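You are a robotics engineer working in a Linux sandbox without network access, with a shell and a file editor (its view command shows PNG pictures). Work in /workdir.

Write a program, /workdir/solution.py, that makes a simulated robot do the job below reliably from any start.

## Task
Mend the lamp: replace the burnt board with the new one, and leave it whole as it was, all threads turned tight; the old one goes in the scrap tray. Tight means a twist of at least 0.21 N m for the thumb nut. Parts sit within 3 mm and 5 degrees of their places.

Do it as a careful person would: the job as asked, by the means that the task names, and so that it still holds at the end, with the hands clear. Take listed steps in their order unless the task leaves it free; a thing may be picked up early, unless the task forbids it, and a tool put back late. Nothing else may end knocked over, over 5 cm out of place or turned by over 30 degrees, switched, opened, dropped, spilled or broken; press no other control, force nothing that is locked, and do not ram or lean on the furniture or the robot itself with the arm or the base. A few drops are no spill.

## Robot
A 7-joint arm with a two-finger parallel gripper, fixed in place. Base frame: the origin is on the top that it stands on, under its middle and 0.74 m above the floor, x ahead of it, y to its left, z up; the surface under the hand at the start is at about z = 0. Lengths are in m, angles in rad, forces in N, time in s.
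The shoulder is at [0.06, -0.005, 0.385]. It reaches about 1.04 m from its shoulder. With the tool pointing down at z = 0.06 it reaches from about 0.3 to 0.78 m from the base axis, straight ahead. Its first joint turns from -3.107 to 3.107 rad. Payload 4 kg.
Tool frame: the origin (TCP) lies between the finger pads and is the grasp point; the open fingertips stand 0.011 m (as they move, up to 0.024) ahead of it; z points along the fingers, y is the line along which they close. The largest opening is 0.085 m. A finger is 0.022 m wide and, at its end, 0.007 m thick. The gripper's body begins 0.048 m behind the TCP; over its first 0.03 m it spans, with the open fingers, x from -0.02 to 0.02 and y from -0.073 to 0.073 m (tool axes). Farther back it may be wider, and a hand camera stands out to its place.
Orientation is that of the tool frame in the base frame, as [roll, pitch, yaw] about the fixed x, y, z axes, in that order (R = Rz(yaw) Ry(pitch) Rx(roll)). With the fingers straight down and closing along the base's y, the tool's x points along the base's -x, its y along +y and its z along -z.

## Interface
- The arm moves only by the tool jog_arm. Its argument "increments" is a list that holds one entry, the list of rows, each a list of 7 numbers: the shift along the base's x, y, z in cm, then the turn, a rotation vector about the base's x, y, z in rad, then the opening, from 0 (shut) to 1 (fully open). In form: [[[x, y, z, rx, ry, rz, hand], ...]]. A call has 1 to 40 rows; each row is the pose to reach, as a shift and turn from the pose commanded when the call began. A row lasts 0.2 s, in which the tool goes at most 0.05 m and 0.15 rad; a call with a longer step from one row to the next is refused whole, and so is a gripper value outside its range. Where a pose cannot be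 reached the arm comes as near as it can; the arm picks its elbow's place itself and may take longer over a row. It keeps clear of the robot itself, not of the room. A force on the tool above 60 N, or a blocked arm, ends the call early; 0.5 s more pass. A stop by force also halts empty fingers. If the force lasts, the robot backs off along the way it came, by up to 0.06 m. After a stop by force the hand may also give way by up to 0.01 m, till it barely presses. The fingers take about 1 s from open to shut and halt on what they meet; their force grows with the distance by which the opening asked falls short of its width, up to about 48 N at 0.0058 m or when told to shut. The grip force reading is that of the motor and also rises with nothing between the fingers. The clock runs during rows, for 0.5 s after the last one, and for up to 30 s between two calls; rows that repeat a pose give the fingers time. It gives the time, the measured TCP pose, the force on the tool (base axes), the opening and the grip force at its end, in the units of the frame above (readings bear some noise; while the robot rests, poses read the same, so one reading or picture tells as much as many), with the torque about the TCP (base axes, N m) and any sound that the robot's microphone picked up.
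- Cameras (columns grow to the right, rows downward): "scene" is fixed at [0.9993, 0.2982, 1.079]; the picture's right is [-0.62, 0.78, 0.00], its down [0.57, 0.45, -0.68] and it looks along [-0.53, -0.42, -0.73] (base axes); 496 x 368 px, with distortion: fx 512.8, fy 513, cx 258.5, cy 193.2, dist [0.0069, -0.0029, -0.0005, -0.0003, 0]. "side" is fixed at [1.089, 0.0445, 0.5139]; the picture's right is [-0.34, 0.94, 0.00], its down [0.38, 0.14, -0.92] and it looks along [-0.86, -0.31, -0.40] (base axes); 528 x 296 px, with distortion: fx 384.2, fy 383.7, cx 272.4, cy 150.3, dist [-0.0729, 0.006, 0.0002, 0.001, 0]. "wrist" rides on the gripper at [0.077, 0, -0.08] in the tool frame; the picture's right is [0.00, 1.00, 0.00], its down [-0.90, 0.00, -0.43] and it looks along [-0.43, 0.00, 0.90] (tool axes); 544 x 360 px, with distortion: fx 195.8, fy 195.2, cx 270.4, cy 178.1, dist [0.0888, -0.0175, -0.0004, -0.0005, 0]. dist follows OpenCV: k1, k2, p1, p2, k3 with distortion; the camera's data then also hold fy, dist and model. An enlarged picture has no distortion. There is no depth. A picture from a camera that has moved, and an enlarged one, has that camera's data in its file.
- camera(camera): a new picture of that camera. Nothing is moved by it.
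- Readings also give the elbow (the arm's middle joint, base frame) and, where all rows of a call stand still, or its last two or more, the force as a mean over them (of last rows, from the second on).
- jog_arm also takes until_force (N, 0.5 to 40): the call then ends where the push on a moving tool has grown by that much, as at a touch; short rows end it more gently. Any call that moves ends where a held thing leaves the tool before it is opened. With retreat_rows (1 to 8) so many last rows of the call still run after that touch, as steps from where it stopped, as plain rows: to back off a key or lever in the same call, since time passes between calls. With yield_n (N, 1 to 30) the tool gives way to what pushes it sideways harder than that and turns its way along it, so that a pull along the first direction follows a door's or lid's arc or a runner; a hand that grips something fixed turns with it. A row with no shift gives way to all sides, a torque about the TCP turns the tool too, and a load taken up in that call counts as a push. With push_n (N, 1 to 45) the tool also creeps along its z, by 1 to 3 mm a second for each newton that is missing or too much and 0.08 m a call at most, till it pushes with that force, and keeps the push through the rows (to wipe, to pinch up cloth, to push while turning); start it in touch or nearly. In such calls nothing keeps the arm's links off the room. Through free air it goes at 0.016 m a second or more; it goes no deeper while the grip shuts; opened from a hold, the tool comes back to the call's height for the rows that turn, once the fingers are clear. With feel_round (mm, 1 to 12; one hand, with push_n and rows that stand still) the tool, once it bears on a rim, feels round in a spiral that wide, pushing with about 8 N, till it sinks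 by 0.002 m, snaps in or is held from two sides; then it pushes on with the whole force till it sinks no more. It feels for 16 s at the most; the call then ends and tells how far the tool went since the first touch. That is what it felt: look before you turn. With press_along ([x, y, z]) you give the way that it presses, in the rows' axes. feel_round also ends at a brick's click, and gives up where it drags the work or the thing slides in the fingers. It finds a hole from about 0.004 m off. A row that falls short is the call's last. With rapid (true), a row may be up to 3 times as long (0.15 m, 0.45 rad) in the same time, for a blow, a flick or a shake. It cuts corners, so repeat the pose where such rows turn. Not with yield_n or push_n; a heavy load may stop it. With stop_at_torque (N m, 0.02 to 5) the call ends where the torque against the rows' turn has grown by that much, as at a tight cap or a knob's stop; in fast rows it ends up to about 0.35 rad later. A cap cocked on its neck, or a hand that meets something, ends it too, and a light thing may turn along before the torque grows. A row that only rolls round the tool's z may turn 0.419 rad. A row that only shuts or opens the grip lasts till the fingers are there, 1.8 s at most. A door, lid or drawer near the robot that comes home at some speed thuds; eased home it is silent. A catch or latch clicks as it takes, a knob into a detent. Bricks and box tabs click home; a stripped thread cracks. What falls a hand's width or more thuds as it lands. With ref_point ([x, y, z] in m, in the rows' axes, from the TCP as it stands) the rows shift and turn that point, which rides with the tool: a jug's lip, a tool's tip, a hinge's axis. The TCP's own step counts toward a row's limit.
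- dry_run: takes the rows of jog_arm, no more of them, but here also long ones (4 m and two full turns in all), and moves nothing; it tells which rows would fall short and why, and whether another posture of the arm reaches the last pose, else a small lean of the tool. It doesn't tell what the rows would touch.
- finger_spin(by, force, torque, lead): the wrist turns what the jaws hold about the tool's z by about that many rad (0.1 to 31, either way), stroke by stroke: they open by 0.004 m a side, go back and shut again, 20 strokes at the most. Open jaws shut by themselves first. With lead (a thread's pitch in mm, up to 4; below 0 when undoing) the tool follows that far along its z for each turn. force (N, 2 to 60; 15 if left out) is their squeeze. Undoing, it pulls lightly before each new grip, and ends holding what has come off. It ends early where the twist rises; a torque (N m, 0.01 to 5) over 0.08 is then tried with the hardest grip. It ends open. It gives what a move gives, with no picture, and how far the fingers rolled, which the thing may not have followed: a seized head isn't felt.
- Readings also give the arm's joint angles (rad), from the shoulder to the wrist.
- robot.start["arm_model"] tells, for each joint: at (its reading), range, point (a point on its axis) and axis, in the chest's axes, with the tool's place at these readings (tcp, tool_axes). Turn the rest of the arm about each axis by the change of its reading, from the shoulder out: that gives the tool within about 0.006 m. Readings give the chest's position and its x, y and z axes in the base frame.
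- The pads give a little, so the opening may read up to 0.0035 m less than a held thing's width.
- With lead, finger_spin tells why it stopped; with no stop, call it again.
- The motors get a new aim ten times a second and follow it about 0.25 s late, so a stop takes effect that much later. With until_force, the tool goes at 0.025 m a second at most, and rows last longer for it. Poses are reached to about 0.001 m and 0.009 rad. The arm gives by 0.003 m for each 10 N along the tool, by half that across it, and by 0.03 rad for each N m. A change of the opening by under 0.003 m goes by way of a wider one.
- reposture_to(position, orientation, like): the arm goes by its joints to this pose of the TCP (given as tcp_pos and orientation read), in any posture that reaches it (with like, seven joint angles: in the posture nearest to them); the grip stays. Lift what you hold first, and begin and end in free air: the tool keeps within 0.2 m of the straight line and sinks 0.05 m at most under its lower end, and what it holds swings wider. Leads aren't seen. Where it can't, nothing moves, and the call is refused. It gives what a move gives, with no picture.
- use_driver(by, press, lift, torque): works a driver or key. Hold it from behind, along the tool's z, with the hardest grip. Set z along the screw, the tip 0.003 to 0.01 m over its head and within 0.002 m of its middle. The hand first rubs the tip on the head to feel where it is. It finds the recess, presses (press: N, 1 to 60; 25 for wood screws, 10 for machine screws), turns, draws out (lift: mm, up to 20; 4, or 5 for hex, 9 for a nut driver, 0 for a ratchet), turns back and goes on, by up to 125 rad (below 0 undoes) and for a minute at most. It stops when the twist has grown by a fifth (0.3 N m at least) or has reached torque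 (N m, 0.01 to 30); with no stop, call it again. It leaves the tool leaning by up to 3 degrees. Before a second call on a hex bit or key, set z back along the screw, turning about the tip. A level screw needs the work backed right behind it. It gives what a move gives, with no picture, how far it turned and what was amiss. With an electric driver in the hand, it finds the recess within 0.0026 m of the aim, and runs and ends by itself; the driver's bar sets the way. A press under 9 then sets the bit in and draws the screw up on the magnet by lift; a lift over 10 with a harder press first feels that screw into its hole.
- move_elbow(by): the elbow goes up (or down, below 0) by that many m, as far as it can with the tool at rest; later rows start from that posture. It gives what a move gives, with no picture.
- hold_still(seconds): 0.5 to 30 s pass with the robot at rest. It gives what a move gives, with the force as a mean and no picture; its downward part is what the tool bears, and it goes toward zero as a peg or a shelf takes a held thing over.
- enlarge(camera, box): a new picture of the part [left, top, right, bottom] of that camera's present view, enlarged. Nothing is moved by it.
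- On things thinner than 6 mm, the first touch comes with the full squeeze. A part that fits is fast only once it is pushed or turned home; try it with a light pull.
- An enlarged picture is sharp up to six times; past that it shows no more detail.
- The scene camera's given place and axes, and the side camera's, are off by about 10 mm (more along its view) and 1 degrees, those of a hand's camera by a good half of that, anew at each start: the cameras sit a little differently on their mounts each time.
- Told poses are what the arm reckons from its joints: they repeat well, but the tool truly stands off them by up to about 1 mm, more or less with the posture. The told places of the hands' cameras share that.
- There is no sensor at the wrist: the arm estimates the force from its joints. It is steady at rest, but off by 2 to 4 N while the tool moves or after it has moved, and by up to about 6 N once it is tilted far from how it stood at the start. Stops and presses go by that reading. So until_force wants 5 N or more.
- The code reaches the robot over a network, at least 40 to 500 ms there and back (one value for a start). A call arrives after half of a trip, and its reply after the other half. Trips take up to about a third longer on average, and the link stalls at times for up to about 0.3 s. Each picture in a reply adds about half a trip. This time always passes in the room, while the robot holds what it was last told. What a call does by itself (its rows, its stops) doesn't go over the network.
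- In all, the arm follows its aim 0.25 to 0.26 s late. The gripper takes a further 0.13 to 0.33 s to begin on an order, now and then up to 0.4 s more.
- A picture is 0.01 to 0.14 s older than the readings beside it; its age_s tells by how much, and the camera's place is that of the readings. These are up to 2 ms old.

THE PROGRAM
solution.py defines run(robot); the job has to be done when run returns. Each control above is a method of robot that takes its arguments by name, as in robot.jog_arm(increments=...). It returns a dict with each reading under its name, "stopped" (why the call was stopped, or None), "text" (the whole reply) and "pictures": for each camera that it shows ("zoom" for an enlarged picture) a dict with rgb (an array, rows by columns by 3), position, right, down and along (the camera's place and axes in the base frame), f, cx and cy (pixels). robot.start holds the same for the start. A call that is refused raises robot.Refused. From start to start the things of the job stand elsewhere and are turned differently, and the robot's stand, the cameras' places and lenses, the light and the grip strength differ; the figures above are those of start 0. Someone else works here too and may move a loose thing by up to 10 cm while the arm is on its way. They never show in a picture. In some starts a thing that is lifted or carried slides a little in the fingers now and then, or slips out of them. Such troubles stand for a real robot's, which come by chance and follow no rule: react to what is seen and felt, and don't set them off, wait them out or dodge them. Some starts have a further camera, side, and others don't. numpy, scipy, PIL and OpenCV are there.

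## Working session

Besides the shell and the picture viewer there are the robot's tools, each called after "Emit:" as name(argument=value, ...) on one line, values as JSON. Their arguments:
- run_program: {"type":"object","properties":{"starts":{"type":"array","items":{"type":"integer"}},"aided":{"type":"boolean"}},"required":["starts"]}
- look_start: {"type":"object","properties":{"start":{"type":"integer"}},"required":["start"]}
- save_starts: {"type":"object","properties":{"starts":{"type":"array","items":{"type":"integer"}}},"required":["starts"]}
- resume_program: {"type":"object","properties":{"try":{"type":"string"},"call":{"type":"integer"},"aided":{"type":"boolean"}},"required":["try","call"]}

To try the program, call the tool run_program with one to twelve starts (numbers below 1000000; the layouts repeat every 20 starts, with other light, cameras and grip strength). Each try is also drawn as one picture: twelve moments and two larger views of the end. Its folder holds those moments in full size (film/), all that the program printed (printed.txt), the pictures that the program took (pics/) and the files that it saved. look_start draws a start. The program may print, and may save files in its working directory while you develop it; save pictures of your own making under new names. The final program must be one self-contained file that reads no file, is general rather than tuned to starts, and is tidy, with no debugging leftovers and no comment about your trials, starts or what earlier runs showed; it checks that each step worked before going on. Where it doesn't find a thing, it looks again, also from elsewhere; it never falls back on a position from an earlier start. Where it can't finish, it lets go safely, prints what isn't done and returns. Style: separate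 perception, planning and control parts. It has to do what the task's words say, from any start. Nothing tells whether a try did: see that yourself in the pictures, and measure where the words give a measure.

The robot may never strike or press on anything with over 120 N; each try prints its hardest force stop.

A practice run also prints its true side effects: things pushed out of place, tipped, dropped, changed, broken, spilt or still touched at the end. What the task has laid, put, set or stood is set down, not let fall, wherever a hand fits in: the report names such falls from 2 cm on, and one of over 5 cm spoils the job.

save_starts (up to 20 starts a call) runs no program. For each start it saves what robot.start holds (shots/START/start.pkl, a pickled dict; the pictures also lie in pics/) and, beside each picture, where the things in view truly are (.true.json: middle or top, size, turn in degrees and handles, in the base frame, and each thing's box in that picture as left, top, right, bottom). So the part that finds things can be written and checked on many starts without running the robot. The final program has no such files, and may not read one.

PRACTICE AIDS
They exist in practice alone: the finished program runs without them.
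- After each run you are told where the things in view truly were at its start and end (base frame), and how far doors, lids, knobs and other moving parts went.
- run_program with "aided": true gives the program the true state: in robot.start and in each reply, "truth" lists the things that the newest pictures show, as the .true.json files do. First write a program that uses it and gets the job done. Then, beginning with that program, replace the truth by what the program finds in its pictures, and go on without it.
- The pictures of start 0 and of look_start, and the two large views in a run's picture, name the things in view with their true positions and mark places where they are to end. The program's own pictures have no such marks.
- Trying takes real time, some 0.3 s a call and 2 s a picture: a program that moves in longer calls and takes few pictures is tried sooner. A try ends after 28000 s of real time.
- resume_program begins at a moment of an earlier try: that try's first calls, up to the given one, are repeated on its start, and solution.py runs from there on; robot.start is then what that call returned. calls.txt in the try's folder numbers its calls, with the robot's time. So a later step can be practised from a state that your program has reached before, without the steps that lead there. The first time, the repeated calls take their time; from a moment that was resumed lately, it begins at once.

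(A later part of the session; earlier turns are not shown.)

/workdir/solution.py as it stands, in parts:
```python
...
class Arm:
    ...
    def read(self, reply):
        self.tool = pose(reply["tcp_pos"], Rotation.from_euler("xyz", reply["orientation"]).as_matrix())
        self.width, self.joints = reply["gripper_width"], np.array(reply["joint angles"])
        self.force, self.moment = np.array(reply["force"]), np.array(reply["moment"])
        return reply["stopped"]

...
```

```bash
cd /workdir && cat src/65_hands.py src/70_job.py
```

```text
# ======================================================================================
# Skills: taking, laying down and screwing
# ======================================================================================

class Workman(Scout):
    """Takes, carries, lays down and screws things, and checks each of these steps."""

    STROKE = 1.85

    def __init__(self, robot):
        super().__init__(robot)
        self.aim = None

    def approach(self, thing, tool, opening):
        """Brings the open fingers round a thing, after a last look at it from just above."""
        arm, before, self.aim = self.arm, lying(thing)[0], tool
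        arm.set_opening(opening)
        self.go(shifted(tool, 0.035 * way_out(tool)))
        sighting = self.confirm(thing, [self.detail(thing.shape, thing.pose[:3, 3], self.look())])
        if sighting.quality < LIKELY:
            raise Trouble(f"the {thing.name} is no longer where it was")
        self.accept(thing, sighting)
        if not thing.handled and thing.seated() and not thing.shape.face:
            thing.seat = flat_pose(*thing.pose[:2, 3], thing.seat[2, 3], bearing(thing.pose[:3, 0]))
        thing.handled, after = True, lying(thing)[0]
        swing = wrap(2 * (bearing(after[:3, 0]) - bearing(before[:3, 0]))) / 2
        tool = shifted(turned(tool, Z * swing, before[:3, 3]), (after[:3, 3] - before[:3, 3]) * (1, 1, 0))
        arm.settle(shifted(tool, 0.03 * way_out(tool)), 1 * MM)
        if arm.follow([shifted(tool, 1 * MM * way_out(tool))], 0.025, until_force=9):
            raise Trouble(f"the fingers met something beside the {thing.name}")
        arm.settle(tool, 0.6 * MM)

    def close_on(self, thing):
        self.arm.set_opening(0.0)
        if abs(self.arm.width - lying(thing)[1] + 1 * MM) > 5 * MM:
            raise Trouble(f"the fingers did not close on the {thing.name}")

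    def hold(self, thing):
        self.held, self.grip, self.aim = thing, inverse(self.arm.tool) @ thing.pose, None
        self.grip[1, 3] = 0

    def held_pose(self):
        return self.arm.tool @ self.grip

    def take(self, thing, tool, opening):
        """Grips a thing and lifts it free."""
        self.approach(thing, tool, opening)
        if thing.shape.round and thing.seated():
            self.unscrew(thing)
        else:
            self.close_on(thing)
            self.hold(thing)
        bottom = apply(self.held_pose(), thing.shape.corners)[:, 2].min()
        on_studs = bottom > PIN_TOP
        if self.arm.feel(Z * (max(STUD_TOP + 6 * MM - bottom, 4 * MM) if on_studs else 0.014), 16):
            raise Trouble(f"the {thing.name} is caught")
        self.check_grip()

    def check_grip(self):
        """Measures where the held thing sits in the fingers. Returns whether it could be seen."""
        thing, tool = self.held, self.arm.tool
        thing.pose = self.held_pose()
        if not self.arm.clamped():
            raise Trouble(f"the {thing.name} is gone from the fingers")
        sighting = find_in_hand(thing.shape, thing.pose, self.detail(thing.shape, thing.pose[:3, 3], self.look()), tool)
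        if sighting.quality > LIKELY:
            thing.pose, self.grip = sighting.pose, inverse(tool) @ sighting.pose
        return sighting.quality > LIKELY

    def let_go(self, place):
        """Opens the fingers and draws them out, leaving the held thing at this place."""
        self.arm.set_opening(min(self.arm.width + 0.013, FULL_OPENING))
        self.held.pose, self.held = place, None
        self.arm.shift(0.035 * way_out(self.arm.tool))

    def height_over(self, goal):
        return self.held_pose()[2, 3] - goal[2, 3]

    def lay(self, goals):
        """Carries the held thing to the best of the goals and sets it down there."""
        thing = self.held
        goal = self.plan.goal_in_hand(thing, self.grip, goals)
        if distance(goal, thing.seat) < 1 * MM:
            return self.insert(goal)
        self.go(shifted(goal, 0.014 * Z) @ inverse(self.grip))
        self.check_grip()
        self.arm.settle(shifted(goal, 0.012 * Z) @ inverse(self.grip), 2.5 * MM)
        if not self.arm.feel(-0.022 * Z) or self.height_over(goal) > 8 * MM:
            self.plan.terrain.block(apply(goal, thing.shape.corners), 0.02)
            raise Trouble(f"the {thing.name} did not come down where it should")
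        self.let_go(goal)
        thing.lost = goal[2, 2] < np.cos(3 * DEG)

    def sink(self, rest):
        """Lowers the held part till it bears on something, and eases it down to where it should rest.

        Returns whether it got there.
        """
        def down():
            return self.height_over(rest) <= 2 * MM

        if not self.arm.feel(-Z * (self.height_over(rest) + 6 * MM)):
            return False
        if not down():
            self.arm.feel_round(3 * MM)
        if not down():
            self.arm.feel(-Z * (self.height_over(rest) + 3 * MM), 8)
        return down()

    def insert(self, seat):
        """Threads the held part onto its studs or pins, and lowers it into its seat or onto its thread."""
        arm, thing = self.arm, self.held
        above = at_height(seat, STUD_TOP + 6 * MM + thing.shape.half[2])
        rest = shifted(seat, Z * (THREAD_TURNS * THREAD_PITCH if thing.shape.round else 0))
        for attempt in range(4):
            self.go(above @ inverse(self.grip))
            seen = self.check_grip()
            if attempt and not seen or self.plan.laying(thing, self.grip, [(0, rest)])[1] is None:
                break
            arm.settle(above @ inverse(self.grip))
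            if self.sink(rest):
                return self.let_go(rest)
            if arm.feel(-Z * self.height_over(above), 12):
                return self.let_go(self.held_pose())
        raise Trouble(f"the {thing.name} does not go into its seat")

    def recover(self):
        """Leaves the hand empty and clear after a step that went wrong."""
        arm, thing = self.arm, self.held
        if self.aim is not None:
            self.plan.mishaps.append(self.aim)
            self.aim = None
        with contextlib.suppress(Trouble):
            if thing and arm.clamped() and not arm.feel(0.02 * Z, 16):
                self.lay(self.plan.parking_goals(thing, [attitude_of(thing)]))
        if self.held:
            with contextlib.suppress(Trouble):
                if arm.clamped():
                    arm.feel(-Z * arm.tool[2, 3], 14)
            thing.pose, thing.lost, self.held = self.held_pose(), True, None
        with contextlib.suppress(Trouble):
            if arm.clamped():
                arm.set_opening(min(arm.width + 0.013, FULL_OPENING))
            arm.shift(0.05 * way_out(arm.tool), 0.05)

    def nudge(self, thing):
        """Slides a thing with shut fingers to where it is easier to take."""
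        push = self.plan.nudge(thing)
        if push is None:
            thing.lost = True
            raise Trouble(f"the {thing.name} lies where the hand cannot get at it")
        start, end, outcome = push
        self.plan.mishaps.append(start)
        self.arm.set_opening(0.0)
        self.go(shifted(start, 0.03 * Z))
        if not self.arm.follow([start], 0.025, until_force=9):
            self.arm.follow([end], 0.025, until_force=20)
            self.arm.shift(-3 * MM * unit(end[:3, 3] - start[:3, 3]))
            thing.pose, thing.lost = outcome, True
        self.arm.shift(0.04 * Z)

    def turn_over(self, thing, tool, opening):
        """Takes a bar that lies on its face by one end and lays it down upright."""
        self.take(thing, tool, opening)
        plan = self.plan.somersault(thing, self.grip)
        if plan is None:
            raise Trouble(f"there is no room to turn the {thing.name} over")
        poses, goal = plan
        self.go(shifted(poses[0], 0.012 * Z))
        self.arm.feel(-0.02 * Z)
        self.arm.follow(poses[1:], 0.025, until_force=30)
        self.let_go(goal)
        thing.lost = True

    def advance(self, thing, goals, limit):
        """Moves a thing to one of the goals, or else makes that easier for the next time."""
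        def carry(targets, most=PROPER):
            grasp = targets and self.plan.taking(thing, targets, most)
            if grasp:
                self.take(thing, *grasp)
                self.lay(targets)
            return bool(grasp)

        if carry(goals, limit):
            return
        grasp = thing.on_its_face() and self.plan.end_grasp(thing, self.plan.surface(thing))
        if grasp and self.plan.somersault(thing, inverse(grasp[0]) @ thing.pose):
            self.turn_over(thing, *grasp)
        elif not any(map(carry, self.plan.staging_goals(thing))):
            if not carry(self.plan.parking_goals(thing, [attitude_of(thing)]), np.inf):
                self.nudge(thing)

    def bring(self, thing, goals, arrived, limit=PROPER):
        """Moves a thing to one of goals() till it is seen to have arrived(); limit caps the cost of the last grasp."""
        for _ in range(20):
            try:
                self.locate(thing)
                if arrived():
                    return
                self.advance(thing, goals(), limit)
            except Trouble as trouble:
                print(f"Trying again: {trouble}.")
                self.recover()
        raise GiveUp(f"the {thing.name} could not be put where it belongs")

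    def regrip(self, nut, swing):
        """Lets go of a nut on its stud and takes it again, the hand swung that far from outward.

        Returns the moment that the open hand read, as the zero for a measurement.
        """
        arm, centre = self.arm, nut.pose[:3, 3]
        height = TIP_GAP + 0.5 * MM - nut.shape.half[2] + fingertip_reach(nut.shape.size[0])
        arm.set_opening(0.037)
        arm.roll(swing - polar(arm.tool)[3], step=0.4)
        arm.settle(hand_pose(centre + Z * height, azimuth(centre) + swing), 0.8 * MM)
        zero = arm.moment[2]
        self.close_on(nut)
        return zero

    def stroke(self, nut, way, **options):
        """Turns a nut by one stroke, up (way 1) or down (-1) its thread. Returns whether a stop ended it."""
        self.regrip(nut, -way * self.STROKE)
        before, room = polar(self.arm.tool)[3], min(nut.seat[2, 3] - nut.pose[2, 3], 0)
        stopped = self.arm.roll(2 * way * self.STROKE, max(way * self.STROKE / np.pi * THREAD_PITCH, room), **options)
        nut.pose = shifted(nut.pose, Z * max((polar(self.arm.tool)[3] - before) / (2 * np.pi) * THREAD_PITCH, room))
        return stopped

    def unscrew(self, nut):
        """Turns a nut till a light pull finds it free, and ends holding it."""
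        for _ in range(3 * THREAD_TURNS):
            self.stroke(nut, 1)
            if nut.pose[2, 3] - nut.seat[2, 3] > (THREAD_TURNS - 0.8) * THREAD_PITCH:
                self.hold(nut)
                if not self.arm.feel(7 * MM * Z):
                    return
                self.held = None
                self.arm.settle(nut.pose @ inverse(self.grip), 1.5 * MM)
        raise Trouble(f"the {nut.name} does not come off")

    def reach_for(self, nut):
        grasp = self.plan.taking(nut, [(0, nut.pose)])
        if grasp is None:
            raise Trouble(f"there is no room round the {nut.name}")
        self.approach(nut, *grasp)

    def leave_nut(self):
        self.arm.set_opening(0.04)
        self.arm.shift(0.035 * Z)

    def run_down(self, nut, turns):
        """Turns a nut part of the way down its thread."""
        self.reach_for(nut)
        last_stroke_from = max(nut.pose[2, 3] - turns * THREAD_PITCH, nut.seat[2, 3]) + self.STROKE / np.pi * THREAD_PITCH
        for _ in range(2 * THREAD_TURNS):
            if nut.pose[2, 3] > last_stroke_from:
                self.stroke(nut, -1, step=0.25, stop_at_torque=1.5 * TIGHT_TORQUE)
        self.leave_nut()

    def strain(self, nut, wanted):
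        """Turns a nut on in small steps till it stands the wanted twist. Returns the last twist measured."""
        zero, twist = self.regrip(nut, 0.3), 0.0
        for _ in range(14):
            twist = self.arm.strain(-0.04) - zero
            if twist >= wanted:
                break
        return twist

    def tighten(self, nut, nearly_home):
        """Screws a nut down and returns the twist that it stood."""
        self.reach_for(nut)
        wanted = 1.8 * TIGHT_TORQUE
        for _ in range(3 * THREAD_TURNS):
            if nearly_home:
                twist = self.strain(nut, wanted)
                if twist >= wanted:
                    self.leave_nut()
                    return twist
                if twist > 0.5 * TIGHT_TORQUE:
                    wanted = max(0.9 * wanted, 1.3 * TIGHT_TORQUE)
            stopped = self.stroke(nut, -1, step=0.25, stop_at_torque=1.5 * TIGHT_TORQUE)
            nearly_home = stopped or nut.pose[2, 3] < nut.seat[2, 3] + 0.01 * MM
        raise Trouble(f"the {nut.name} does not come tight")


# ======================================================================================
# The job
# ======================================================================================

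class LampJob:
    """The repair, step by step."""

    def __init__(self, robot):
        self.start, self.man = robot.start, Workman(robot)
        self.plan, self.survey = self.man.plan, []
        self.nuts = [Thing(name, NUT) for name in ("first thumb nut", "second thumb nut")]
        self.covers = [Thing("shield", SHIELD), Thing("window", WINDOW), Thing("reflector", REFLECTOR)]
        self.burnt, self.new = Thing("burnt board", BURNT_BOARD), Thing("new board", NEW_BOARD)
        self.tray = Thing("scrap tray", TRAY)
        self.plan.things = [*self.covers, *self.nuts, self.burnt, self.new, self.tray]

    def steps(self):
        """The steps as (what is to be done, action). The nuts are tightened in turn, so that the parts stay level."""
        first, second = self.nuts
        yield "find the lamp", self.find_lamp
        yield "find the new board and the scrap tray", self.find_the_rest
        yield "find room for the parts", self.make_room
        for thing in self.nuts + self.covers:
            yield f"take off the {thing.name}", functools.partial(self.take_off, thing)
        yield "put the burnt board in the scrap tray", self.scrap
        for thing in [self.new] + self.covers[::-1]:
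            yield f"fit the {thing.name}", functools.partial(self.fit, thing)
        yield f"screw on the {first.name}", functools.partial(self.screw_on, first)
        yield f"screw the {second.name} tight", functools.partial(self.fasten, second)
        yield f"screw the {first.name} tight", functools.partial(self.fasten, first)
        yield f"check that the {second.name} is still tight", functools.partial(self.fasten, second)
        yield "check that the lamp is whole", self.inspect

    def lamp_hints(self):
        """Where the lamp may be: by the pictures at the start, by new ones, and lastly all round the front."""
        cameras = self.man.cameras
        views = [cameras.wrist_view(picture, self.man.arm.width) if name == "wrist" else View(picture)
                 for name, picture in self.start["pictures"].items()]
        for _ in range(2):
            hints = [hint for view in views for hint in search(SHIELD, [view], SEAT_HEIGHT[SHIELD], count=1)]
            yield from (place[:3, 3] for place, score in sorted(hints, key=lambda hint: -hint[1]) if score > 0.45)
            views = cameras.room()
        yield from (SHOULDER + 0.42 * heading(angle) for angle in (0, 0.6, -0.6))

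    def survey_lamp(self, hint):
        """Looks for the lamp from above a hint and then from all round it. Returns what calibrate does, or None."""
        man, arm = self.man, self.man.arm
        arm.reposture(from_polar([azimuth(hint), np.clip(radius(hint), 0.3, 0.6), SAFE_HEIGHT, 0, 0, 0, 0]))
        self.survey = [man.look()]
        for place, score in search(SHIELD, self.survey, SEAT_HEIGHT[SHIELD], count=1):
            if score > 0.5 and examine(SHIELD, place, self.survey, LEVEL).quality > 0.3:
                centre = place[:3, 3]
                along, out = outward(bearing(place[:3, 0]), centre), azimuth(centre)
                for z, yaw in zip((SAFE_HEIGHT, 0.18, 0.16, 0.18, SAFE_HEIGHT), (out + 1.5, out + 1.5, along, out - 1.5, out - 1.5)):
                    arm.follow([hand_pose((*centre[:2], z), yaw)], 0.2)
                    self.survey.append(man.look())
                return calibrate(self.survey, flat_pose(*centre[:2], 0, along))
        return None

    def find_lamp(self):
        """Finds the lamp, and calibrates the wrist camera and maps the bench from views round it."""
        man, arm = self.man, self.man.arm
        arm.shift(Z * max(SAFE_HEIGHT + 0.02 - arm.tool[2, 3], 0), 0.15)
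        result = next((found for found in map(self.survey_lamp, self.lamp_hints()) if found and found[2] > SURE), None)
        if result is None:
            raise GiveUp("the lamp is nowhere to be seen")
        self.plan.lamp, man.cameras.mount_error, _ = result
        man.cameras.tone = np.median([view.tone for view in self.survey], axis=0)
        for view in self.survey:
            view.pose = view.told @ man.cameras.mount_error
            self.plan.terrain.carve(view)
        self.plan.terrain.explain(apply(self.plan.lamp, np.concatenate(BASE_SOLIDS)))
        for thing, x in zip([*self.covers, self.burnt, self.new, *self.nuts], (0, 0, 0, 0, 0, STUD_X, -STUD_X)):
            thing.seat = self.plan.lamp @ pose((x, 0, SEAT_HEIGHT[thing.shape]))
            if thing is not self.new:
                thing.pose, thing.lost = thing.seat, False

    def find_the_rest(self):
        """Finds the tray and the new board before anything is taken apart."""
        for thing in (self.tray, self.new):
            allowed = self.plan.elsewhere(thing, self.plan.lamp[:3, 3], 0.8)
            for sighting in self.man.sightings(thing, self.survey, allowed)[:1]:
                if sighting.quality > 0.3:
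                    thing.pose, thing.lost = sighting.pose, False
            self.persist(functools.partial(self.man.locate, thing))

    def make_room(self):
        """Sets a parking spot aside for each part, mapping more of the bench till there is one for all."""
        for station in apply(self.plan.lamp, [(x, y, 0) for x in (-0.25, 0.25) for y in (-0.15, 0.15)]):
            if self.plan.reserve_spots(self.covers + self.nuts):
                return
            for swing in (-1.2, 1.2):
                with contextlib.suppress(Trouble):
                    self.man.look_at(station, azimuth(station) + swing, 0.25)
        if not self.plan.reserve_spots(self.covers + self.nuts):
            raise GiveUp("there is no room to lay the parts down")

    def persist(self, action):
        """Runs an action, and again after a trouble."""
        for _ in range(3):
            try:
                return action()
            except Trouble as trouble:
                print(f"Trying again: {trouble}.")
                self.man.recover()
        return action()

    def take_off(self, thing):
        self.man.bring(thing, lambda: self.plan.parking_goals(thing), lambda: rests_on_bench(thing.shape, thing.pose))
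        thing.spot = None

    def scrap(self):
        def in_tray():
            corners = apply(inverse(self.tray.pose), self.burnt.solids()[0])
            return np.all(np.abs(corners[:, :2]) < TRAY.half[:2]) and corners[:, 2].mean() < TRAY.half[2]

        for _ in range(3):
            self.persist(functools.partial(self.man.locate, self.tray))
            if in_tray():
                return
            self.man.bring(self.burnt, lambda: self.plan.tray_goals(self.burnt, self.tray), in_tray)
        raise GiveUp("the burnt board does not stay in the tray")

    def fit(self, thing):
        self.man.bring(thing, lambda: self.plan.seat_goals(thing), thing.seated, limit=NEAT)

    def screw_on(self, nut):
        def action():
            self.fit(nut)
            self.man.run_down(nut, THREAD_TURNS - 1.2)

        self.persist(action)

    def fasten(self, nut):
        def home():
            return nut.seated() and nut.pose[2, 3] < nut.seat[2, 3] + 2.5 * MM

        def action():
            self.fit(nut)
            twist = self.man.tighten(nut, home())
            self.man.locate(nut)
            if not home():
                raise Trouble(f"the {nut.name} stands proud")
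            print(f"The {nut.name} stands a twist of {twist:.2f} N m.")

        self.persist(action)

    def inspect(self):
        shield = self.covers[0]
        self.persist(functools.partial(self.man.locate, shield))
        if not shield.seated():
            raise GiveUp("the shield does not sit right")

    def withdraw(self):
        """Leaves the hand empty and clear of everything."""
        arm = self.man.arm
        if self.man.held or arm.clamped():
            self.man.recover()
        with contextlib.suppress(Trouble):
            arm.shift(Z * max(0.28 - arm.tool[2, 3], 0), 0.1)


def run(robot):
    job = LampJob(robot)
    steps = list(job.steps())
    for number, (_, action) in enumerate(steps):
        try:
            action()
        except (Trouble, GiveUp) as reason:
            job.withdraw()
            print(f"Stopped, because {reason}. Not done: {'; '.join(name for name, _ in steps[number:])}.")
            return
    job.withdraw()
    print("The lamp is mended and the burnt board is in the scrap tray.")
```

```bash
cd /workdir && cat src/95_dev.py build.py
```

```text
import pickle, time, traceback, os
np.set_printoptions(precision=4, suppress=True, linewidth=200)
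_CFG = dict(drop=0.0, scenario=None)
#CFG
_S = dict(n=0, t=0.0, truth=None, log=[], job=None, seen={}, armed=None)
def _d(p):
    return 'None' if p is None else '(%.1f %.1f %.1f y%.1f t%.1f)' % (*(p[:3, 3] * 1000), bearing(p[:3, 0]) / DEG, angle_between(p[:3, 2], Z) / DEG)
_print = print
_LOG = []
def _say(*a):
    _LOG.append('[%d %.0fs] ' % (_S['n'], _S['t']) + ' '.join(map(str, a)))
def print(*a):
    _say('PRINT', *a); _S.setdefault('said', []).append(' '.join(map(str, a))[:110])
class _Proxy:
    def __init__(s, r):
        s._r = r; s.start = r.start; s.Refused = r.Refused
        s.rng = np.random.default_rng(int(r.start['pictures']['wrist']['rgb'].sum()) % 100000 + _CFG.get('seed', 0))
        _S['rng'] = s.rng
    def __getattr__(s, name):
        f = getattr(s._r, name)
        def call(**k):
            man = _S['job'].man
            if _S['t'] > _CFG.get('cap', 3600): raise RuntimeError('dev time cap')
            if name == 'jog_arm' and man.held and _S['armed'] is not None and not ({'push_n'} & set(k)):
                rows = k['increments'][0]
                if _S['armed'] < len(rows):
                    i = _S['armed']; _S['armed'] = None
                    rows = [list(r) for r in (rows + rows[-1:] * 5)[:min(i + 5, 40)]]
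                    for r in rows[i:]: r[6] = min((man.arm.width + 0.02) / FULL_OPENING, 1.0)
                    _S['n'] += 2; f(increments=[rows]); r = f(increments=[[[0] * 6 + [rows[-1][6]]] * 3]); man.arm.opening = rows[-1][6] * FULL_OPENING
                    r = dict(r, stopped='the held thing left the tool (injected)'); _say('INJECTED DROP', man.held.name, r['tcp_pos'])
                    return r
                _S['armed'] -= len(rows)
            _S['n'] += 1
            r = f(**k); _S['t'] = r.get('t', _S['t'])
            if r.get('truth'): _S['truth'] = r['truth']
            extra = [l[:160] for l in r['text'].split('\n') if any(w in l for w in ('sound', 'heard', 'out of reach', 'fell short', 'microphone'))]
            if r.get('stopped') or extra: _say('   ', name, {a: b for a, b in k.items() if a != 'increments'}, (r.get('stopped') or '')[:60], extra, 'z%.1f' % (r['tcp_pos'][2] * 1000), 'F', r['force'], 'Mz', r['moment'][2], 'w', r['gripper_width'])
            return r
        return call
def _true(shape, p):
    names = {NEW_BOARD: 'board', BURNT_BOARD: 'burnt board', REFLECTOR: 'reflector', WINDOW: 'lamp window', SHIELD: 'amber shield', NUT: 'thumb nut', TRAY: '-'}
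    c = [t for t in _S['truth'] or [] if t['name'] == names[shape]]
    if not c or p is None: return ''
    t = min(c, key=lambda t: np.linalg.norm(t['centre'] - p[:3, 3]))
    return 'err %s yaw %.1f true tilt %s' % (np.round((p[:3, 3] - t['centre']) * 1000, 1), (bearing(p[:3, 0]) / DEG - t['yaw'] + 90) % 180 - 90, t.get('tilt'))
def _name(shape): return [k for k, v in globals().items() if v is shape][0]
def _wrapf(name):
    f = globals()[name]
    def g(shape, *a, **k):
        r = f(shape, *a, **k)
        _say('  ', name, _name(shape), _d(r.pose), 'q%.2f' % r.quality, _true(shape, r.pose), 'from ' + _d(a[0]))
        _S['log'].append((_S['n'], name, _name(shape), a[0], r.pose, r.quality, _S['job'].man.arm.width, _S['truth']))
        return r
    globals()[name] = g
_wrapf('find_in_hand')
_cf = Scout.confirm
def _confirm(self, thing, view):
    g = thing.pose; r = _cf(self, thing, view)
    _say('   confirm', _name(thing.shape), _d(r.pose), 'q%.2f' % r.quality, len(view), _true(thing.shape, r.pose), 'from ' + _d(g) if distance(g, r.pose) > 0.004 else '')
    _S['log'].append((_S['n'], 'confirm', _name(thing.shape), g, r.pose, r.quality, self.arm.width, _S['truth']))
    return r
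Scout.confirm = _confirm
def _wrapm(cls, name, after=None, quiet=False):
    f = getattr(cls, name)
    def g(self, *a, **k):
        if not quiet: _say(name, *[x.name if isinstance(x, Thing) else _d(x) if isinstance(x, np.ndarray) and x.shape == (4, 4) else x.round(3) if isinstance(x, np.ndarray) else round(x, 3) if isinstance(x, float) else '' for x in a], k or '', 'q', _S['job'].man.arm.joints.round(1))
        r = f(self, *a, **k)
        if after: _say('   ->', after(self, r, *a))
        return r
    setattr(cls, name, g)
def _sight(s, r, thing, views, allowed):
    _S['log'].append((_S['n'], 'sightings', _name(thing.shape), dict(views=len(views), found=[tuple(x) for x in r], things=[(x.name, x.pose, x.lost) for x in s.plan.things], name=thing.name), r[0].pose if r else None, r[0].quality if r else 0, 0.085, _S['truth']))
    return ['%s q%.2f' % (_d(x.pose), x.quality) for x in r[:3]], _true(thing.shape, r[0].pose if r else np.eye(4))
def _arm_drop(s, r, *a):
    if _S['rng'].random() < _CFG['drop']: _S['armed'] = int(_S['rng'].integers(0, 22))
    return 'armed %s' % _S['armed']
for _n in ('hunt', 'study'): _wrapm(Scout, _n)
_wrapm(Scout, 'sightings', _sight, True)
for _n in ('insert', 'recover', 'nudge', 'unscrew', 'tighten', 'run_down', 'turn_over'): _wrapm(Workman, _n)
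_wrapm(Workman, 'take', _arm_drop)
_wrapm(Workman, 'let_go', lambda s, r, p: (_S.update(armed=None), 'let go at ' + _d(p), 'tool ' + _d(s.arm.tool))[1:], True)
_wrapm(Workman, 'strain', lambda s, r, n, w: 'strain %.2f of %.2f' % (r, w), True)
_wrapm(Arm, 'reposture')
_wrapm(Workman, 'check_grip', lambda s, r: 'grip x%.1f y%.1f z%.1f pitch %.1f w%.4f' % (*(s.grip[:3, 3] * 1000), np.degrees(np.arctan2(s.grip[0, 2], -s.grip[2, 2])), s.arm.width), True)
_wrapm(LampJob, 'survey_lamp', lambda s, r, h: r and (_d(r[0]), round(r[2], 2)), True)
_wrapm(LampJob, 'find_lamp', lambda s, r: (_d(s.plan.lamp), _true(SHIELD, s.covers[0].pose), (s.man.cameras.mount_error[:3, 3] * 1000).round(1), (Rotation.from_matrix(s.man.cameras.mount_error[:3, :3]).as_rotvec() / DEG).round(2), s.man.cameras.tone))
_wrapm(LampJob, 'make_room', lambda s, r: [(t.name[:8], _d(inverse(s.plan.lamp) @ (t.pose if t.spot is None else t.spot))) for t in s.plan.things if t is not s.burnt])
_init = LampJob.__init__
def _init2(self, robot): _init(self, robot); _S['job'] = self
LampJob.__init__ = _init2
def _dump():
    j = _S['job']; t = j.plan.terrain
    pickle.dump(dict(log=_S['log'], err=j.man.cameras.mount_error, tone=j.man.cameras.tone, lamp=j.plan.lamp, height=t.height.astype(np.float16), bench=t.bench, things=[(x.name, x.pose, x.seat, x.spot) for x in j.plan.things]), open('state.pkl', 'wb'))
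_run = run
def run(robot):
    t0 = time.time()
    try: (globals()[_CFG['scenario']] if _CFG['scenario'] else _run)(_Proxy(robot))
    except Exception: _say(traceback.format_exc()); _print(traceback.format_exc()[-250:])
    _dump(); _say('end; real %.0f s' % (time.time() - t0)); open('log.txt', 'w').write('\n'.join(_LOG) + '\n'); _print(len(_S.get('said', [])), 'lines; last:', ' | '.join(_S.get('said', [])[-1:]))
import glob,sys
dev='--dev' in sys.argv
src=''.join(open(f).read() for f in sorted(glob.glob('/workdir/src/*.py')) if dev or 'dev' not in f)
cfg=[a[2:] for a in sys.argv[1:] if a.startswith('--') and '=' in a]
src=src.replace('#CFG','_CFG.update(%s)'%', '.join(cfg))
out=[a for a in sys.argv[1:] if not a.startswith('--')]
open(out[0] if out else '/workdir/solution.py','w').write(src.rstrip()+'\n')
```

```bash
cd /workdir && python3 build.py && python3 -c "import ast;ast.parse(open('solution.py').read())" && wc solution.py
```

```text
  2103  12928 106545 solution.py
```

Emit:
run_program(starts=[60,61,62,63,64,65,66,67,68,69,70,71], aided=false)

```text
start 60: the program ran to its end; ended at 1452 s after 859 calls; force stops 0; side effects: none; picture: runs/023_start60/film.png
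truly, at the start (base frame, m): board middle [0.49, -0.325, 0.009], turned 53.0 degrees; reflector middle [0.5, -0.187, 0.08], turned -180.0 degrees; lamp window middle [0.5, -0.187, 0.093], turned 180.0 degrees; amber shield middle [0.5, -0.187, 0.096], turned -180.0 degrees; thumb nut middle [0.585, -0.187, 0.113], turned 180.0 degrees; thumb nut middle [0.415, -0.187, 0.113], turned 180.0 degrees; burnt board middle [0.5, -0.187, 0.064], turned -180.0 degrees; scrap top [0.12, -0.24, 0.004], turned 180.0 degrees; lid middle [0.22, -0.05, 0.164], turned 173.0 degrees
truly, at the end (base frame, m): board middle [0.501, -0.187, 0.064], turned 0.0 degrees; reflector middle [0.499, -0.188, 0.08], turned -180.0 degrees; lamp window middle [0.501, -0.187, 0.093], turned 180.0 degrees; amber shield middle [0.5, -0.187, 0.096], turned -180.0 degrees; thumb nut middle [0.585, -0.187, 0.113], turned -160.0 degrees; thumb nut middle [0.415, -0.187, 0.113], turned 144.0 degrees; burnt board middle [0.121, -0.24, 0.013], turned -180.0 degrees; scrap top [0.12, -0.24, 0.004], turned -180.0 degrees; lid middle [0.22, -0.05, 0.164], turned 173.0 degrees; full ink bottle middle [0.22, -0.05, 0.084], turned 173.0 degrees; leaflet middle [0.376, -0.538, 0.133], turned 172.0 degrees
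The second thumb nut stands a twist of 0.48 N m.
The first thumb nut stands a twist of 0.47 N m.
The second thumb nut stands a twist of 0.42 N m.
The lamp is mended and the burnt board is in the scrap tray.

start 61: the program ran to its end; ended at 1534 s after 861 calls; force stops 0; side effects: none; picture: runs/023_start61/film.png
truly, at the start (base frame, m): board middle [0.217, 0.236, 0.009], turned -29.0 degrees; reflector middle [0.327, 0.38, 0.08], turned 45.0 degrees; lamp window middle [0.327, 0.38, 0.093], turned 45.0 degrees; amber shield middle [0.327, 0.38, 0.096], turned 45.0 degrees; thumb nut middle [0.267, 0.32, 0.113], turned 45.0 degrees; thumb nut middle [0.387, 0.44, 0.113], turned 45.0 degrees; burnt board middle [0.327, 0.38, 0.064], turned 45.0 degrees; scrap top [0.559, 0.686, 0.004], turned 45.0 degrees; leaflet middle [0.043, 0.562, 0.133], turned 53.0 degrees; lid middle [0.622, 0.481, 0.164], turned 38.0 degrees
truly, at the end (base frame, m): board middle [0.328, 0.38, 0.064], turned 45.0 degrees; reflector middle [0.328, 0.38, 0.08], turned 45.0 degrees; lamp window middle [0.328, 0.38, 0.093], turned 45.0 degrees; amber shield middle [0.327, 0.379, 0.096], turned 45.0 degrees; thumb nut middle [0.267, 0.32, 0.113], turned -47.0 degrees; thumb nut middle [0.387, 0.44, 0.113], turned 90.0 degrees; burnt board middle [0.56, 0.687, 0.013], turned 45.0 degrees; scrap top [0.559, 0.686, 0.004], turned 45.0 degrees; lid middle [0.622, 0.481, 0.164], turned 38.0 degrees; full ink bottle middle [0.622, 0.481, 0.084], turned 38.0 degrees; leaflet middle [0.043, 0.562, 0.133], turned 53.0 degrees
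The second thumb nut stands a twist of 0.39 N m.
The first thumb nut stands a twist of 0.46 N m.
The second thumb nut stands a twist of 0.48 N m.
The lamp is mended and the burnt board is in the scrap tray.

start 62: the program ran to its end; ended at 1383 s after 829 calls; force stops 0; side effects: none; picture: runs/023_start62/film.png
truly, at the start (base frame, m): board middle [0.165, 0.246, 0.009], turned 61.0 degrees; reflector middle [0.4, 0.137, 0.08], turned 0.0 degrees; amber shield middle [0.4, 0.137, 0.096], turned 0.0 degrees; thumb nut middle [0.315, 0.137, 0.113], turned 0.0 degrees; thumb nut middle [0.485, 0.137, 0.113], turned 0.0 degrees; burnt board middle [0.4, 0.137, 0.064], turned 0.0 degrees; scrap top [0.78, 0.19, 0.004], turned 0.0 degrees; leaflet middle [0.357, 0.481, 0.133], turned 1.0 degrees; lid middle [0.68, 0.0, 0.164], turned -7.0 degrees
truly, at the end (base frame, m): board middle [0.401, 0.137, 0.064], turned 0.0 degrees; reflector middle [0.401, 0.138, 0.08], turned 0.0 degrees; lamp window middle [0.401, 0.136, 0.093], turned 0.0 degrees; amber shield middle [0.4, 0.136, 0.096], turned 0.0 degrees; thumb nut middle [0.315, 0.137, 0.113], turned -49.0 degrees; thumb nut middle [0.485, 0.137, 0.113], turned 49.0 degrees; burnt board middle [0.781, 0.19, 0.013], turned 0.0 degrees; scrap top [0.78, 0.19, 0.004], turned 0.0 degrees; lid middle [0.68, 0.0, 0.164], turned -7.0 degrees; full ink bottle middle [0.68, 0.0, 0.084], turned -7.0 degrees; leaflet middle [0.357, 0.481, 0.133], turned 1.0 degrees
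The second thumb nut stands a twist of 0.35 N m.
The first thumb nut stands a twist of 0.39 N m.
The second thumb nut stands a twist of 0.46 N m.
The lamp is mended and the burnt board is in the scrap tray.

start 63: the program ran to its end; ended at 1661 s after 922 calls; force stops 0; side effects: none; picture: runs/023_start63/film.png
truly, at the start (base frame, m): board middle [-0.003, 0.257, 0.009], turned 147.0 degrees; reflector middle [0.35, 0.187, 0.08], turned 0.0 degrees; lamp window middle [0.35, 0.187, 0.093], turned 0.0 degrees; amber shield middle [0.35, 0.187, 0.096], turned 0.0 degrees; thumb nut middle [0.265, 0.187, 0.113], turned 0.0 degrees; thumb nut middle [0.435, 0.187, 0.113], turned 0.0 degrees; burnt board middle [0.35, 0.187, 0.064], turned 0.0 degrees; scrap top [0.73, 0.24, 0.004], turned 0.0 degrees; lid middle [0.63, 0.05, 0.164], turned -7.0 degrees; full ink bottle middle [0.63, 0.05, 0.084], turned -7.0 degrees
truly, at the end (base frame, m): reflector middle [0.35, 0.187, 0.08], turned 0.0 degrees; amber shield middle [0.35, 0.187, 0.096], turned 0.0 degrees; thumb nut middle [0.265, 0.187, 0.113], turned -58.0 degrees; thumb nut middle [0.435, 0.187, 0.113], turned 45.0 degrees; burnt board middle [0.721, 0.24, 0.013], turned 0.0 degrees; scrap top [0.73, 0.24, 0.004], turned 0.0 degrees; lid middle [0.63, 0.05, 0.164], turned -7.0 degrees; full ink bottle middle [0.63, 0.05, 0.084], turned -7.0 degrees; leaflet middle [0.451, 0.527, 0.133], turned 10.0 degrees
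Trying again: the shield is no longer where it was.
The second thumb nut stands a twist of 0.38 N m.
The first thumb nut stands a twist of 0.42 N m.
The second thumb nut stands a twist of 0.42 N m.
The lamp is mended and the burnt board is in the scrap tray.

start 64: the program ran to its end; ended at 1490 s after 939 calls; force stops 0; side effects: none; picture: runs/023_start64/film.png
truly, at the start (base frame, m): board middle [0.911, -0.161, 0.009], turned 86.0 degrees; reflector middle [0.55, -0.187, 0.08], turned -180.0 degrees; amber shield middle [0.55, -0.187, 0.096], turned -180.0 degrees; thumb nut middle [0.635, -0.187, 0.113], turned -180.0 degrees; thumb nut middle [0.465, -0.187, 0.113], turned -180.0 degrees; burnt board middle [0.55, -0.187, 0.064], turned -180.0 degrees; scrap top [0.17, -0.24, 0.004], turned -180.0 degrees; lid middle [0.27, -0.05, 0.164], turned 173.0 degrees; full ink bottle middle [0.27, -0.05, 0.084], turned 173.0 degrees
truly, at the end (base frame, m): board middle [0.55, -0.186, 0.064], turned 0.0 degrees; reflector middle [0.55, -0.187, 0.08], turned -180.0 degrees; amber shield middle [0.55, -0.187, 0.096], turned 180.0 degrees; thumb nut middle [0.635, -0.187, 0.113], turned 34.0 degrees; thumb nut middle [0.465, -0.187, 0.113], turned 106.0 degrees; burnt board middle [0.171, -0.24, 0.013], turned 180.0 degrees; scrap top [0.17, -0.24, 0.004], turned -180.0 degrees; lid middle [0.27, -0.05, 0.164], turned 173.0 degrees; leaflet middle [0.609, -0.491, 0.133], turned -179.0 degrees; full ink bottle middle [0.27, -0.05, 0.084], turned 173.0 degrees
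The second thumb nut stands a twist of 0.46 N m.
The first thumb nut stands a twist of 0.32 N m.
The second thumb nut stands a twist of 0.39 N m.
The lamp is mended and the burnt board is in the scrap tray.

start 65: the program ran to its end; ended at 1455 s after 871 calls; force stops 0; side effects: none; picture: runs/023_start65/film.png
truly, at the start (base frame, m): board middle [0.727, 0.512, 0.009], turned 168.0 degrees; reflector middle [0.521, 0.257, 0.08], turned -135.0 degrees; lamp window middle [0.521, 0.257, 0.093], turned -135.0 degrees; amber shield middle [0.521, 0.257, 0.096], turned -135.0 degrees; thumb nut middle [0.581, 0.317, 0.113], turned -135.0 degrees; thumb nut middle [0.461, 0.197, 0.113], turned -135.0 degrees; burnt board middle [0.521, 0.257, 0.064], turned -135.0 degrees; scrap top [0.29, -0.05, 0.004], turned -135.0 degrees; lid middle [0.226, 0.156, 0.164], turned -142.0 degrees; full ink bottle middle [0.226, 0.156, 0.084], turned -142.0 degrees
truly, at the end (base frame, m): board middle [0.521, 0.257, 0.064], turned -135.0 degrees; reflector middle [0.522, 0.257, 0.08], turned -135.0 degrees; lamp window middle [0.522, 0.257, 0.093], turned -135.0 degrees; amber shield middle [0.521, 0.257, 0.096], turned -135.0 degrees; thumb nut middle [0.581, 0.317, 0.113], turned -110.0 degrees; thumb nut middle [0.461, 0.197, 0.113], turned -158.0 degrees; burnt board middle [0.304, -0.046, 0.013], turned -135.0 degrees; scrap top [0.29, -0.05, 0.004], turned -135.0 degrees; lid middle [0.226, 0.156, 0.164], turned -142.0 degrees; leaflet middle [0.777, 0.126, 0.133], turned -150.0 degrees; full ink bottle middle [0.226, 0.156, 0.084], turned -142.0 degrees
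Trying again: the thing slipped out of the fingers.
The second thumb nut stands a twist of 0.42 N m.
The first thumb nut stands a twist of 0.58 N m.
The second thumb nut stands a twist of 0.39 N m.
The lamp is mended and the burnt board is in the scrap tray.

start 66: the program ran to its end; ended at 1516 s after 877 calls; force stops 0; side effects: none; picture: runs/023_start66/film.png
truly, at the start (base frame, m): board middle [0.303, 0.328, 0.009], turned -166.0 degrees; reflector middle [0.4, 0.137, 0.08], turned 0.0 degrees; amber shield middle [0.4, 0.137, 0.096], turned 0.0 degrees; thumb nut middle [0.315, 0.137, 0.113], turned 0.0 degrees; thumb nut middle [0.485, 0.137, 0.113], turned 0.0 degrees; burnt board middle [0.4, 0.137, 0.064], turned 0.0 degrees; scrap top [0.78, 0.19, 0.004], turned 0.0 degrees; leaflet middle [0.435, 0.506, 0.133], turned -1.0 degrees; lid middle [0.68, 0.0, 0.164], turned -7.0 degrees
truly, at the end (base frame, m): board middle [0.4, 0.137, 0.064], turned -180.0 degrees; reflector middle [0.4, 0.136, 0.08], turned 0.0 degrees; amber shield middle [0.4, 0.137, 0.096], turned 0.0 degrees; thumb nut middle [0.315, 0.137, 0.113], turned -56.0 degrees; thumb nut middle [0.485, 0.137, 0.113], turned 64.0 degrees; burnt board middle [0.781, 0.189, 0.013], turned 0.0 degrees; scrap top [0.78, 0.19, 0.004], turned 0.0 degrees; lid middle [0.68, 0.0, 0.164], turned -7.0 degrees; full ink bottle middle [0.68, 0.0, 0.084], turned -7.0 degrees; leaflet middle [0.435, 0.506, 0.133], turned -1.0 degrees
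Trying again: the thing slipped out of the fingers.
The second thumb nut stands a twist of 0.38 N m.
The first thumb nut stands a twist of 0.52 N m.
The second thumb nut stands a twist of 0.46 N m.
The lamp is mended and the burnt board is in the scrap tray.

start 67: the program ran to its end; ended at 1938 s after 975 calls; force stops 0; side effects: none; picture: runs/023_start67/film.png
truly, at the start (base frame, m): board middle [0.861, -0.33, 0.009], turned -156.0 degrees; reflector middle [0.5, -0.187, 0.08], turned -180.0 degrees; lamp window middle [0.5, -0.187, 0.093], turned -180.0 degrees; amber shield middle [0.5, -0.187, 0.096], turned -180.0 degrees; thumb nut middle [0.585, -0.187, 0.113], turned -180.0 degrees; thumb nut middle [0.415, -0.187, 0.113], turned -180.0 degrees; burnt board middle [0.5, -0.187, 0.064], turned -180.0 degrees; scrap top [0.12, -0.24, 0.004], turned -180.0 degrees; leaflet middle [0.421, -0.533, 0.133], turned 170.0 degrees; lid middle [0.22, -0.05, 0.164], turned 173.0 degrees; scrap tray middle [0.12, -0.24, 0.015], turned -180.0 degrees
truly, at the end (base frame, m): board middle [0.501, -0.187, 0.064], turned -180.0 degrees; reflector middle [0.501, -0.187, 0.08], turned -180.0 degrees; lamp window middle [0.501, -0.187, 0.093], turned 180.0 degrees; amber shield middle [0.5, -0.187, 0.096], turned -180.0 degrees; thumb nut middle [0.585, -0.187, 0.113], turned -133.0 degrees; thumb nut middle [0.415, -0.187, 0.113], turned 127.0 degrees; burnt board middle [0.123, -0.24, 0.013], turned 180.0 degrees; scrap top [0.12, -0.24, 0.004], turned -180.0 degrees; lid middle [0.22, -0.05, 0.164], turned 173.0 degrees; full ink bottle middle [0.22, -0.05, 0.084], turned 173.0 degrees; leaflet middle [0.421, -0.533, 0.133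], turned 170.0 degrees
Trying again: the new board is no longer where it was.
The second thumb nut stands a twist of 0.52 N m.
The first thumb nut stands a twist of 0.64 N m.
The second thumb nut stands a twist of 0.41 N m.
The lamp is mended and the burnt board is in the scrap tray.

start 68: the program ran to its end; ended at 1342 s after 856 calls; force stops 0; side effects: none; picture: runs/023_start68/film.png
truly, at the start (base frame, m): board middle [0.395, -0.038, 0.009], turned -40.0 degrees; reflector middle [0.469, 0.238, 0.08], turned 45.0 degrees; lamp window middle [0.469, 0.238, 0.093], turned 45.0 degrees; amber shield middle [0.469, 0.238, 0.096], turned 45.0 degrees; thumb nut middle [0.409, 0.178, 0.113], turned 45.0 degrees; thumb nut middle [0.529, 0.299, 0.113], turned 45.0 degrees; burnt board middle [0.469, 0.238, 0.064], turned 45.0 degrees; scrap top [0.7, 0.545, 0.004], turned 45.0 degrees
truly, at the end (base frame, m): board middle [0.469, 0.239, 0.064], turned 45.0 degrees; reflector middle [0.469, 0.239, 0.08], turned 45.0 degrees; lamp window middle [0.469, 0.239, 0.093], turned 45.0 degrees; amber shield middle [0.468, 0.238, 0.096], turned 45.0 degrees; thumb nut middle [0.409, 0.178, 0.113], turned 19.0 degrees; thumb nut middle [0.529, 0.299, 0.113], turned 104.0 degrees; burnt board middle [0.702, 0.547, 0.013], turned 45.0 degrees; scrap top [0.7, 0.545, 0.004], turned 45.0 degrees; lid middle [0.764, 0.34, 0.164], turned 38.0 degrees; leaflet middle [0.207, 0.404, 0.133], turned 27.0 degrees; full ink bottle middle [0.764, 0.34, 0.084], turned 38.0 degrees
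Trying again: the shield is no longer where it was.
The second thumb nut stands a twist of 0.52 N m.
The first thumb nut stands a twist of 0.46 N m.
The second thumb nut stands a twist of 0.45 N m.
The lamp is mended and the burnt board is in the scrap tray.

start 69: the program ran to its end; ended at 1295 s after 819 calls; force stops 0; side effects: none; picture: runs/023_start69/film.png
truly, at the start (base frame, m): board middle [0.762, -0.117, 0.009], turned -162.0 degrees; reflector middle [0.55, -0.187, 0.08], turned -180.0 degrees; lamp window middle [0.55, -0.187, 0.093], turned -180.0 degrees; amber shield middle [0.55, -0.187, 0.096], turned -180.0 degrees; thumb nut middle [0.635, -0.187, 0.113], turned -180.0 degrees; thumb nut middle [0.465, -0.187, 0.113], turned -180.0 degrees; burnt board middle [0.55, -0.187, 0.064], turned -180.0 degrees; scrap top [0.17, -0.24, 0.004], turned -180.0 degrees; lid middle [0.27, -0.05, 0.164], turned 173.0 degrees; full ink bottle middle [0.27, -0.05, 0.084], turned 173.0 degrees
truly, at the end (base frame, m): board middle [0.55, -0.186, 0.064], turned 180.0 degrees; reflector middle [0.551, -0.187, 0.08], turned -180.0 degrees; lamp window middle [0.551, -0.187, 0.093], turned 180.0 degrees; amber shield middle [0.551, -0.187, 0.096], turned -180.0 degrees; thumb nut middle [0.635, -0.187, 0.113], turned 177.0 degrees; thumb nut middle [0.465, -0.187, 0.113], turned 125.0 degrees; burnt board middle [0.172, -0.24, 0.013], turned 180.0 degrees; scrap top [0.17, -0.24, 0.004], turned -180.0 degrees; lid middle [0.27, -0.05, 0.164], turned 173.0 degrees; leaflet middle [0.644, -0.46, 0.133], turned -168.0 degrees; full ink bottle middle [0.27, -0.05, 0.084], turned 173.0 degrees
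The second thumb nut stands a twist of 0.43 N m.
The first thumb nut stands a twist of 0.46 N m.
The second thumb nut stands a twist of 0.52 N m.
The lamp is mended and the burnt board is in the scrap tray.

start 70: the program ran to its end; ended at 1521 s after 866 calls; force stops 0; side effects: none; picture: runs/023_start70/film.png
truly, at the start (base frame, m): board middle [0.282, -0.095, 0.009], turned -151.0 degrees; reflector middle [0.5, -0.163, 0.08], turned 0.0 degrees; lamp window middle [0.5, -0.163, 0.093], turned 0.0 degrees; amber shield middle [0.5, -0.163, 0.096], turned 0.0 degrees; thumb nut middle [0.415, -0.163, 0.113], turned 0.0 degrees; thumb nut middle [0.585, -0.163, 0.113], turned 0.0 degrees; burnt board middle [0.5, -0.163, 0.064], turned 0.0 degrees; scrap top [0.88, -0.11, 0.004], turned 0.0 degrees
truly, at the end (base frame, m): board middle [0.501, -0.163, 0.064], turned 0.0 degrees; reflector middle [0.501, -0.163, 0.08], turned 0.0 degrees; lamp window middle [0.501, -0.163, 0.093], turned 0.0 degrees; amber shield middle [0.5, -0.163, 0.096], turned 0.0 degrees; thumb nut middle [0.415, -0.163, 0.113], turned -54.0 degrees; thumb nut middle [0.585, -0.163, 0.113], turned -44.0 degrees; burnt board middle [0.881, -0.111, 0.013], turned 0.0 degrees; scrap top [0.88, -0.11, 0.004], turned 0.0 degrees; lid middle [0.78, -0.3, 0.164], turned -7.0 degrees; leaflet middle [0.404, 0.121, 0.133], turned -7.0 degrees; full ink bottle middle [0.78, -0.3, 0.084], turned -7.0 degrees
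Trying again: the new board is no longer where it was.
The second thumb nut stands a twist of 0.45 N m.
The first thumb nut stands a twist of 0.43 N m.
The second thumb nut stands a twist of 0.68 N m.
The lamp is mended and the burnt board is in the scrap tray.

start 71: the program ran to its end; ended at 1972 s after 1077 calls; force stops 0; side effects: none; picture: runs/023_start71/film.png
truly, at the start (base frame, m): board middle [0.034, 0.296, 0.009], turned -166.0 degrees; reflector middle [0.45, 0.187, 0.08], turned 0.0 degrees; amber shield middle [0.45, 0.187, 0.096], turned 0.0 degrees; thumb nut middle [0.365, 0.187, 0.113], turned 0.0 degrees; thumb nut middle [0.535, 0.187, 0.113], turned 0.0 degrees; burnt board middle [0.45, 0.187, 0.064], turned 0.0 degrees; scrap top [0.83, 0.24, 0.004], turned 0.0 degrees; leaflet middle [0.415, 0.496, 0.133], turned 6.0 degrees
truly, at the end (base frame, m): board middle [0.45, 0.187, 0.064], turned 180.0 degrees; reflector middle [0.451, 0.187, 0.08], turned 0.0 degrees; amber shield middle [0.45, 0.187, 0.096], turned 0.0 degrees; thumb nut middle [0.365, 0.187, 0.113], turned -59.0 degrees; thumb nut middle [0.535, 0.187, 0.113], turned 8.0 degrees; burnt board middle [0.831, 0.239, 0.013], turned 0.0 degrees; scrap top [0.83, 0.24, 0.004], turned 0.0 degrees; lid middle [0.73, 0.05, 0.164], turned -7.0 degrees; leaflet middle [0.415, 0.496, 0.133], turned 6.0 degrees; full ink bottle middle [0.73, 0.05, 0.084], turned -7.0 degrees
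Trying again: the thing slipped out of the fingers.
Trying again: the thing slipped out of the fingers.
Trying again: the window is no longer where it was.
Trying again: the window is no longer where it was.
Trying again: the thing slipped out of the fingers.
The second thumb nut stands a twist of 0.38 N m.
The first thumb nut stands a twist of 0.46 N m.
The second thumb nut stands a twist of 0.65 N m.
The lamp is mended and the burnt board is in the scrap tray.
```

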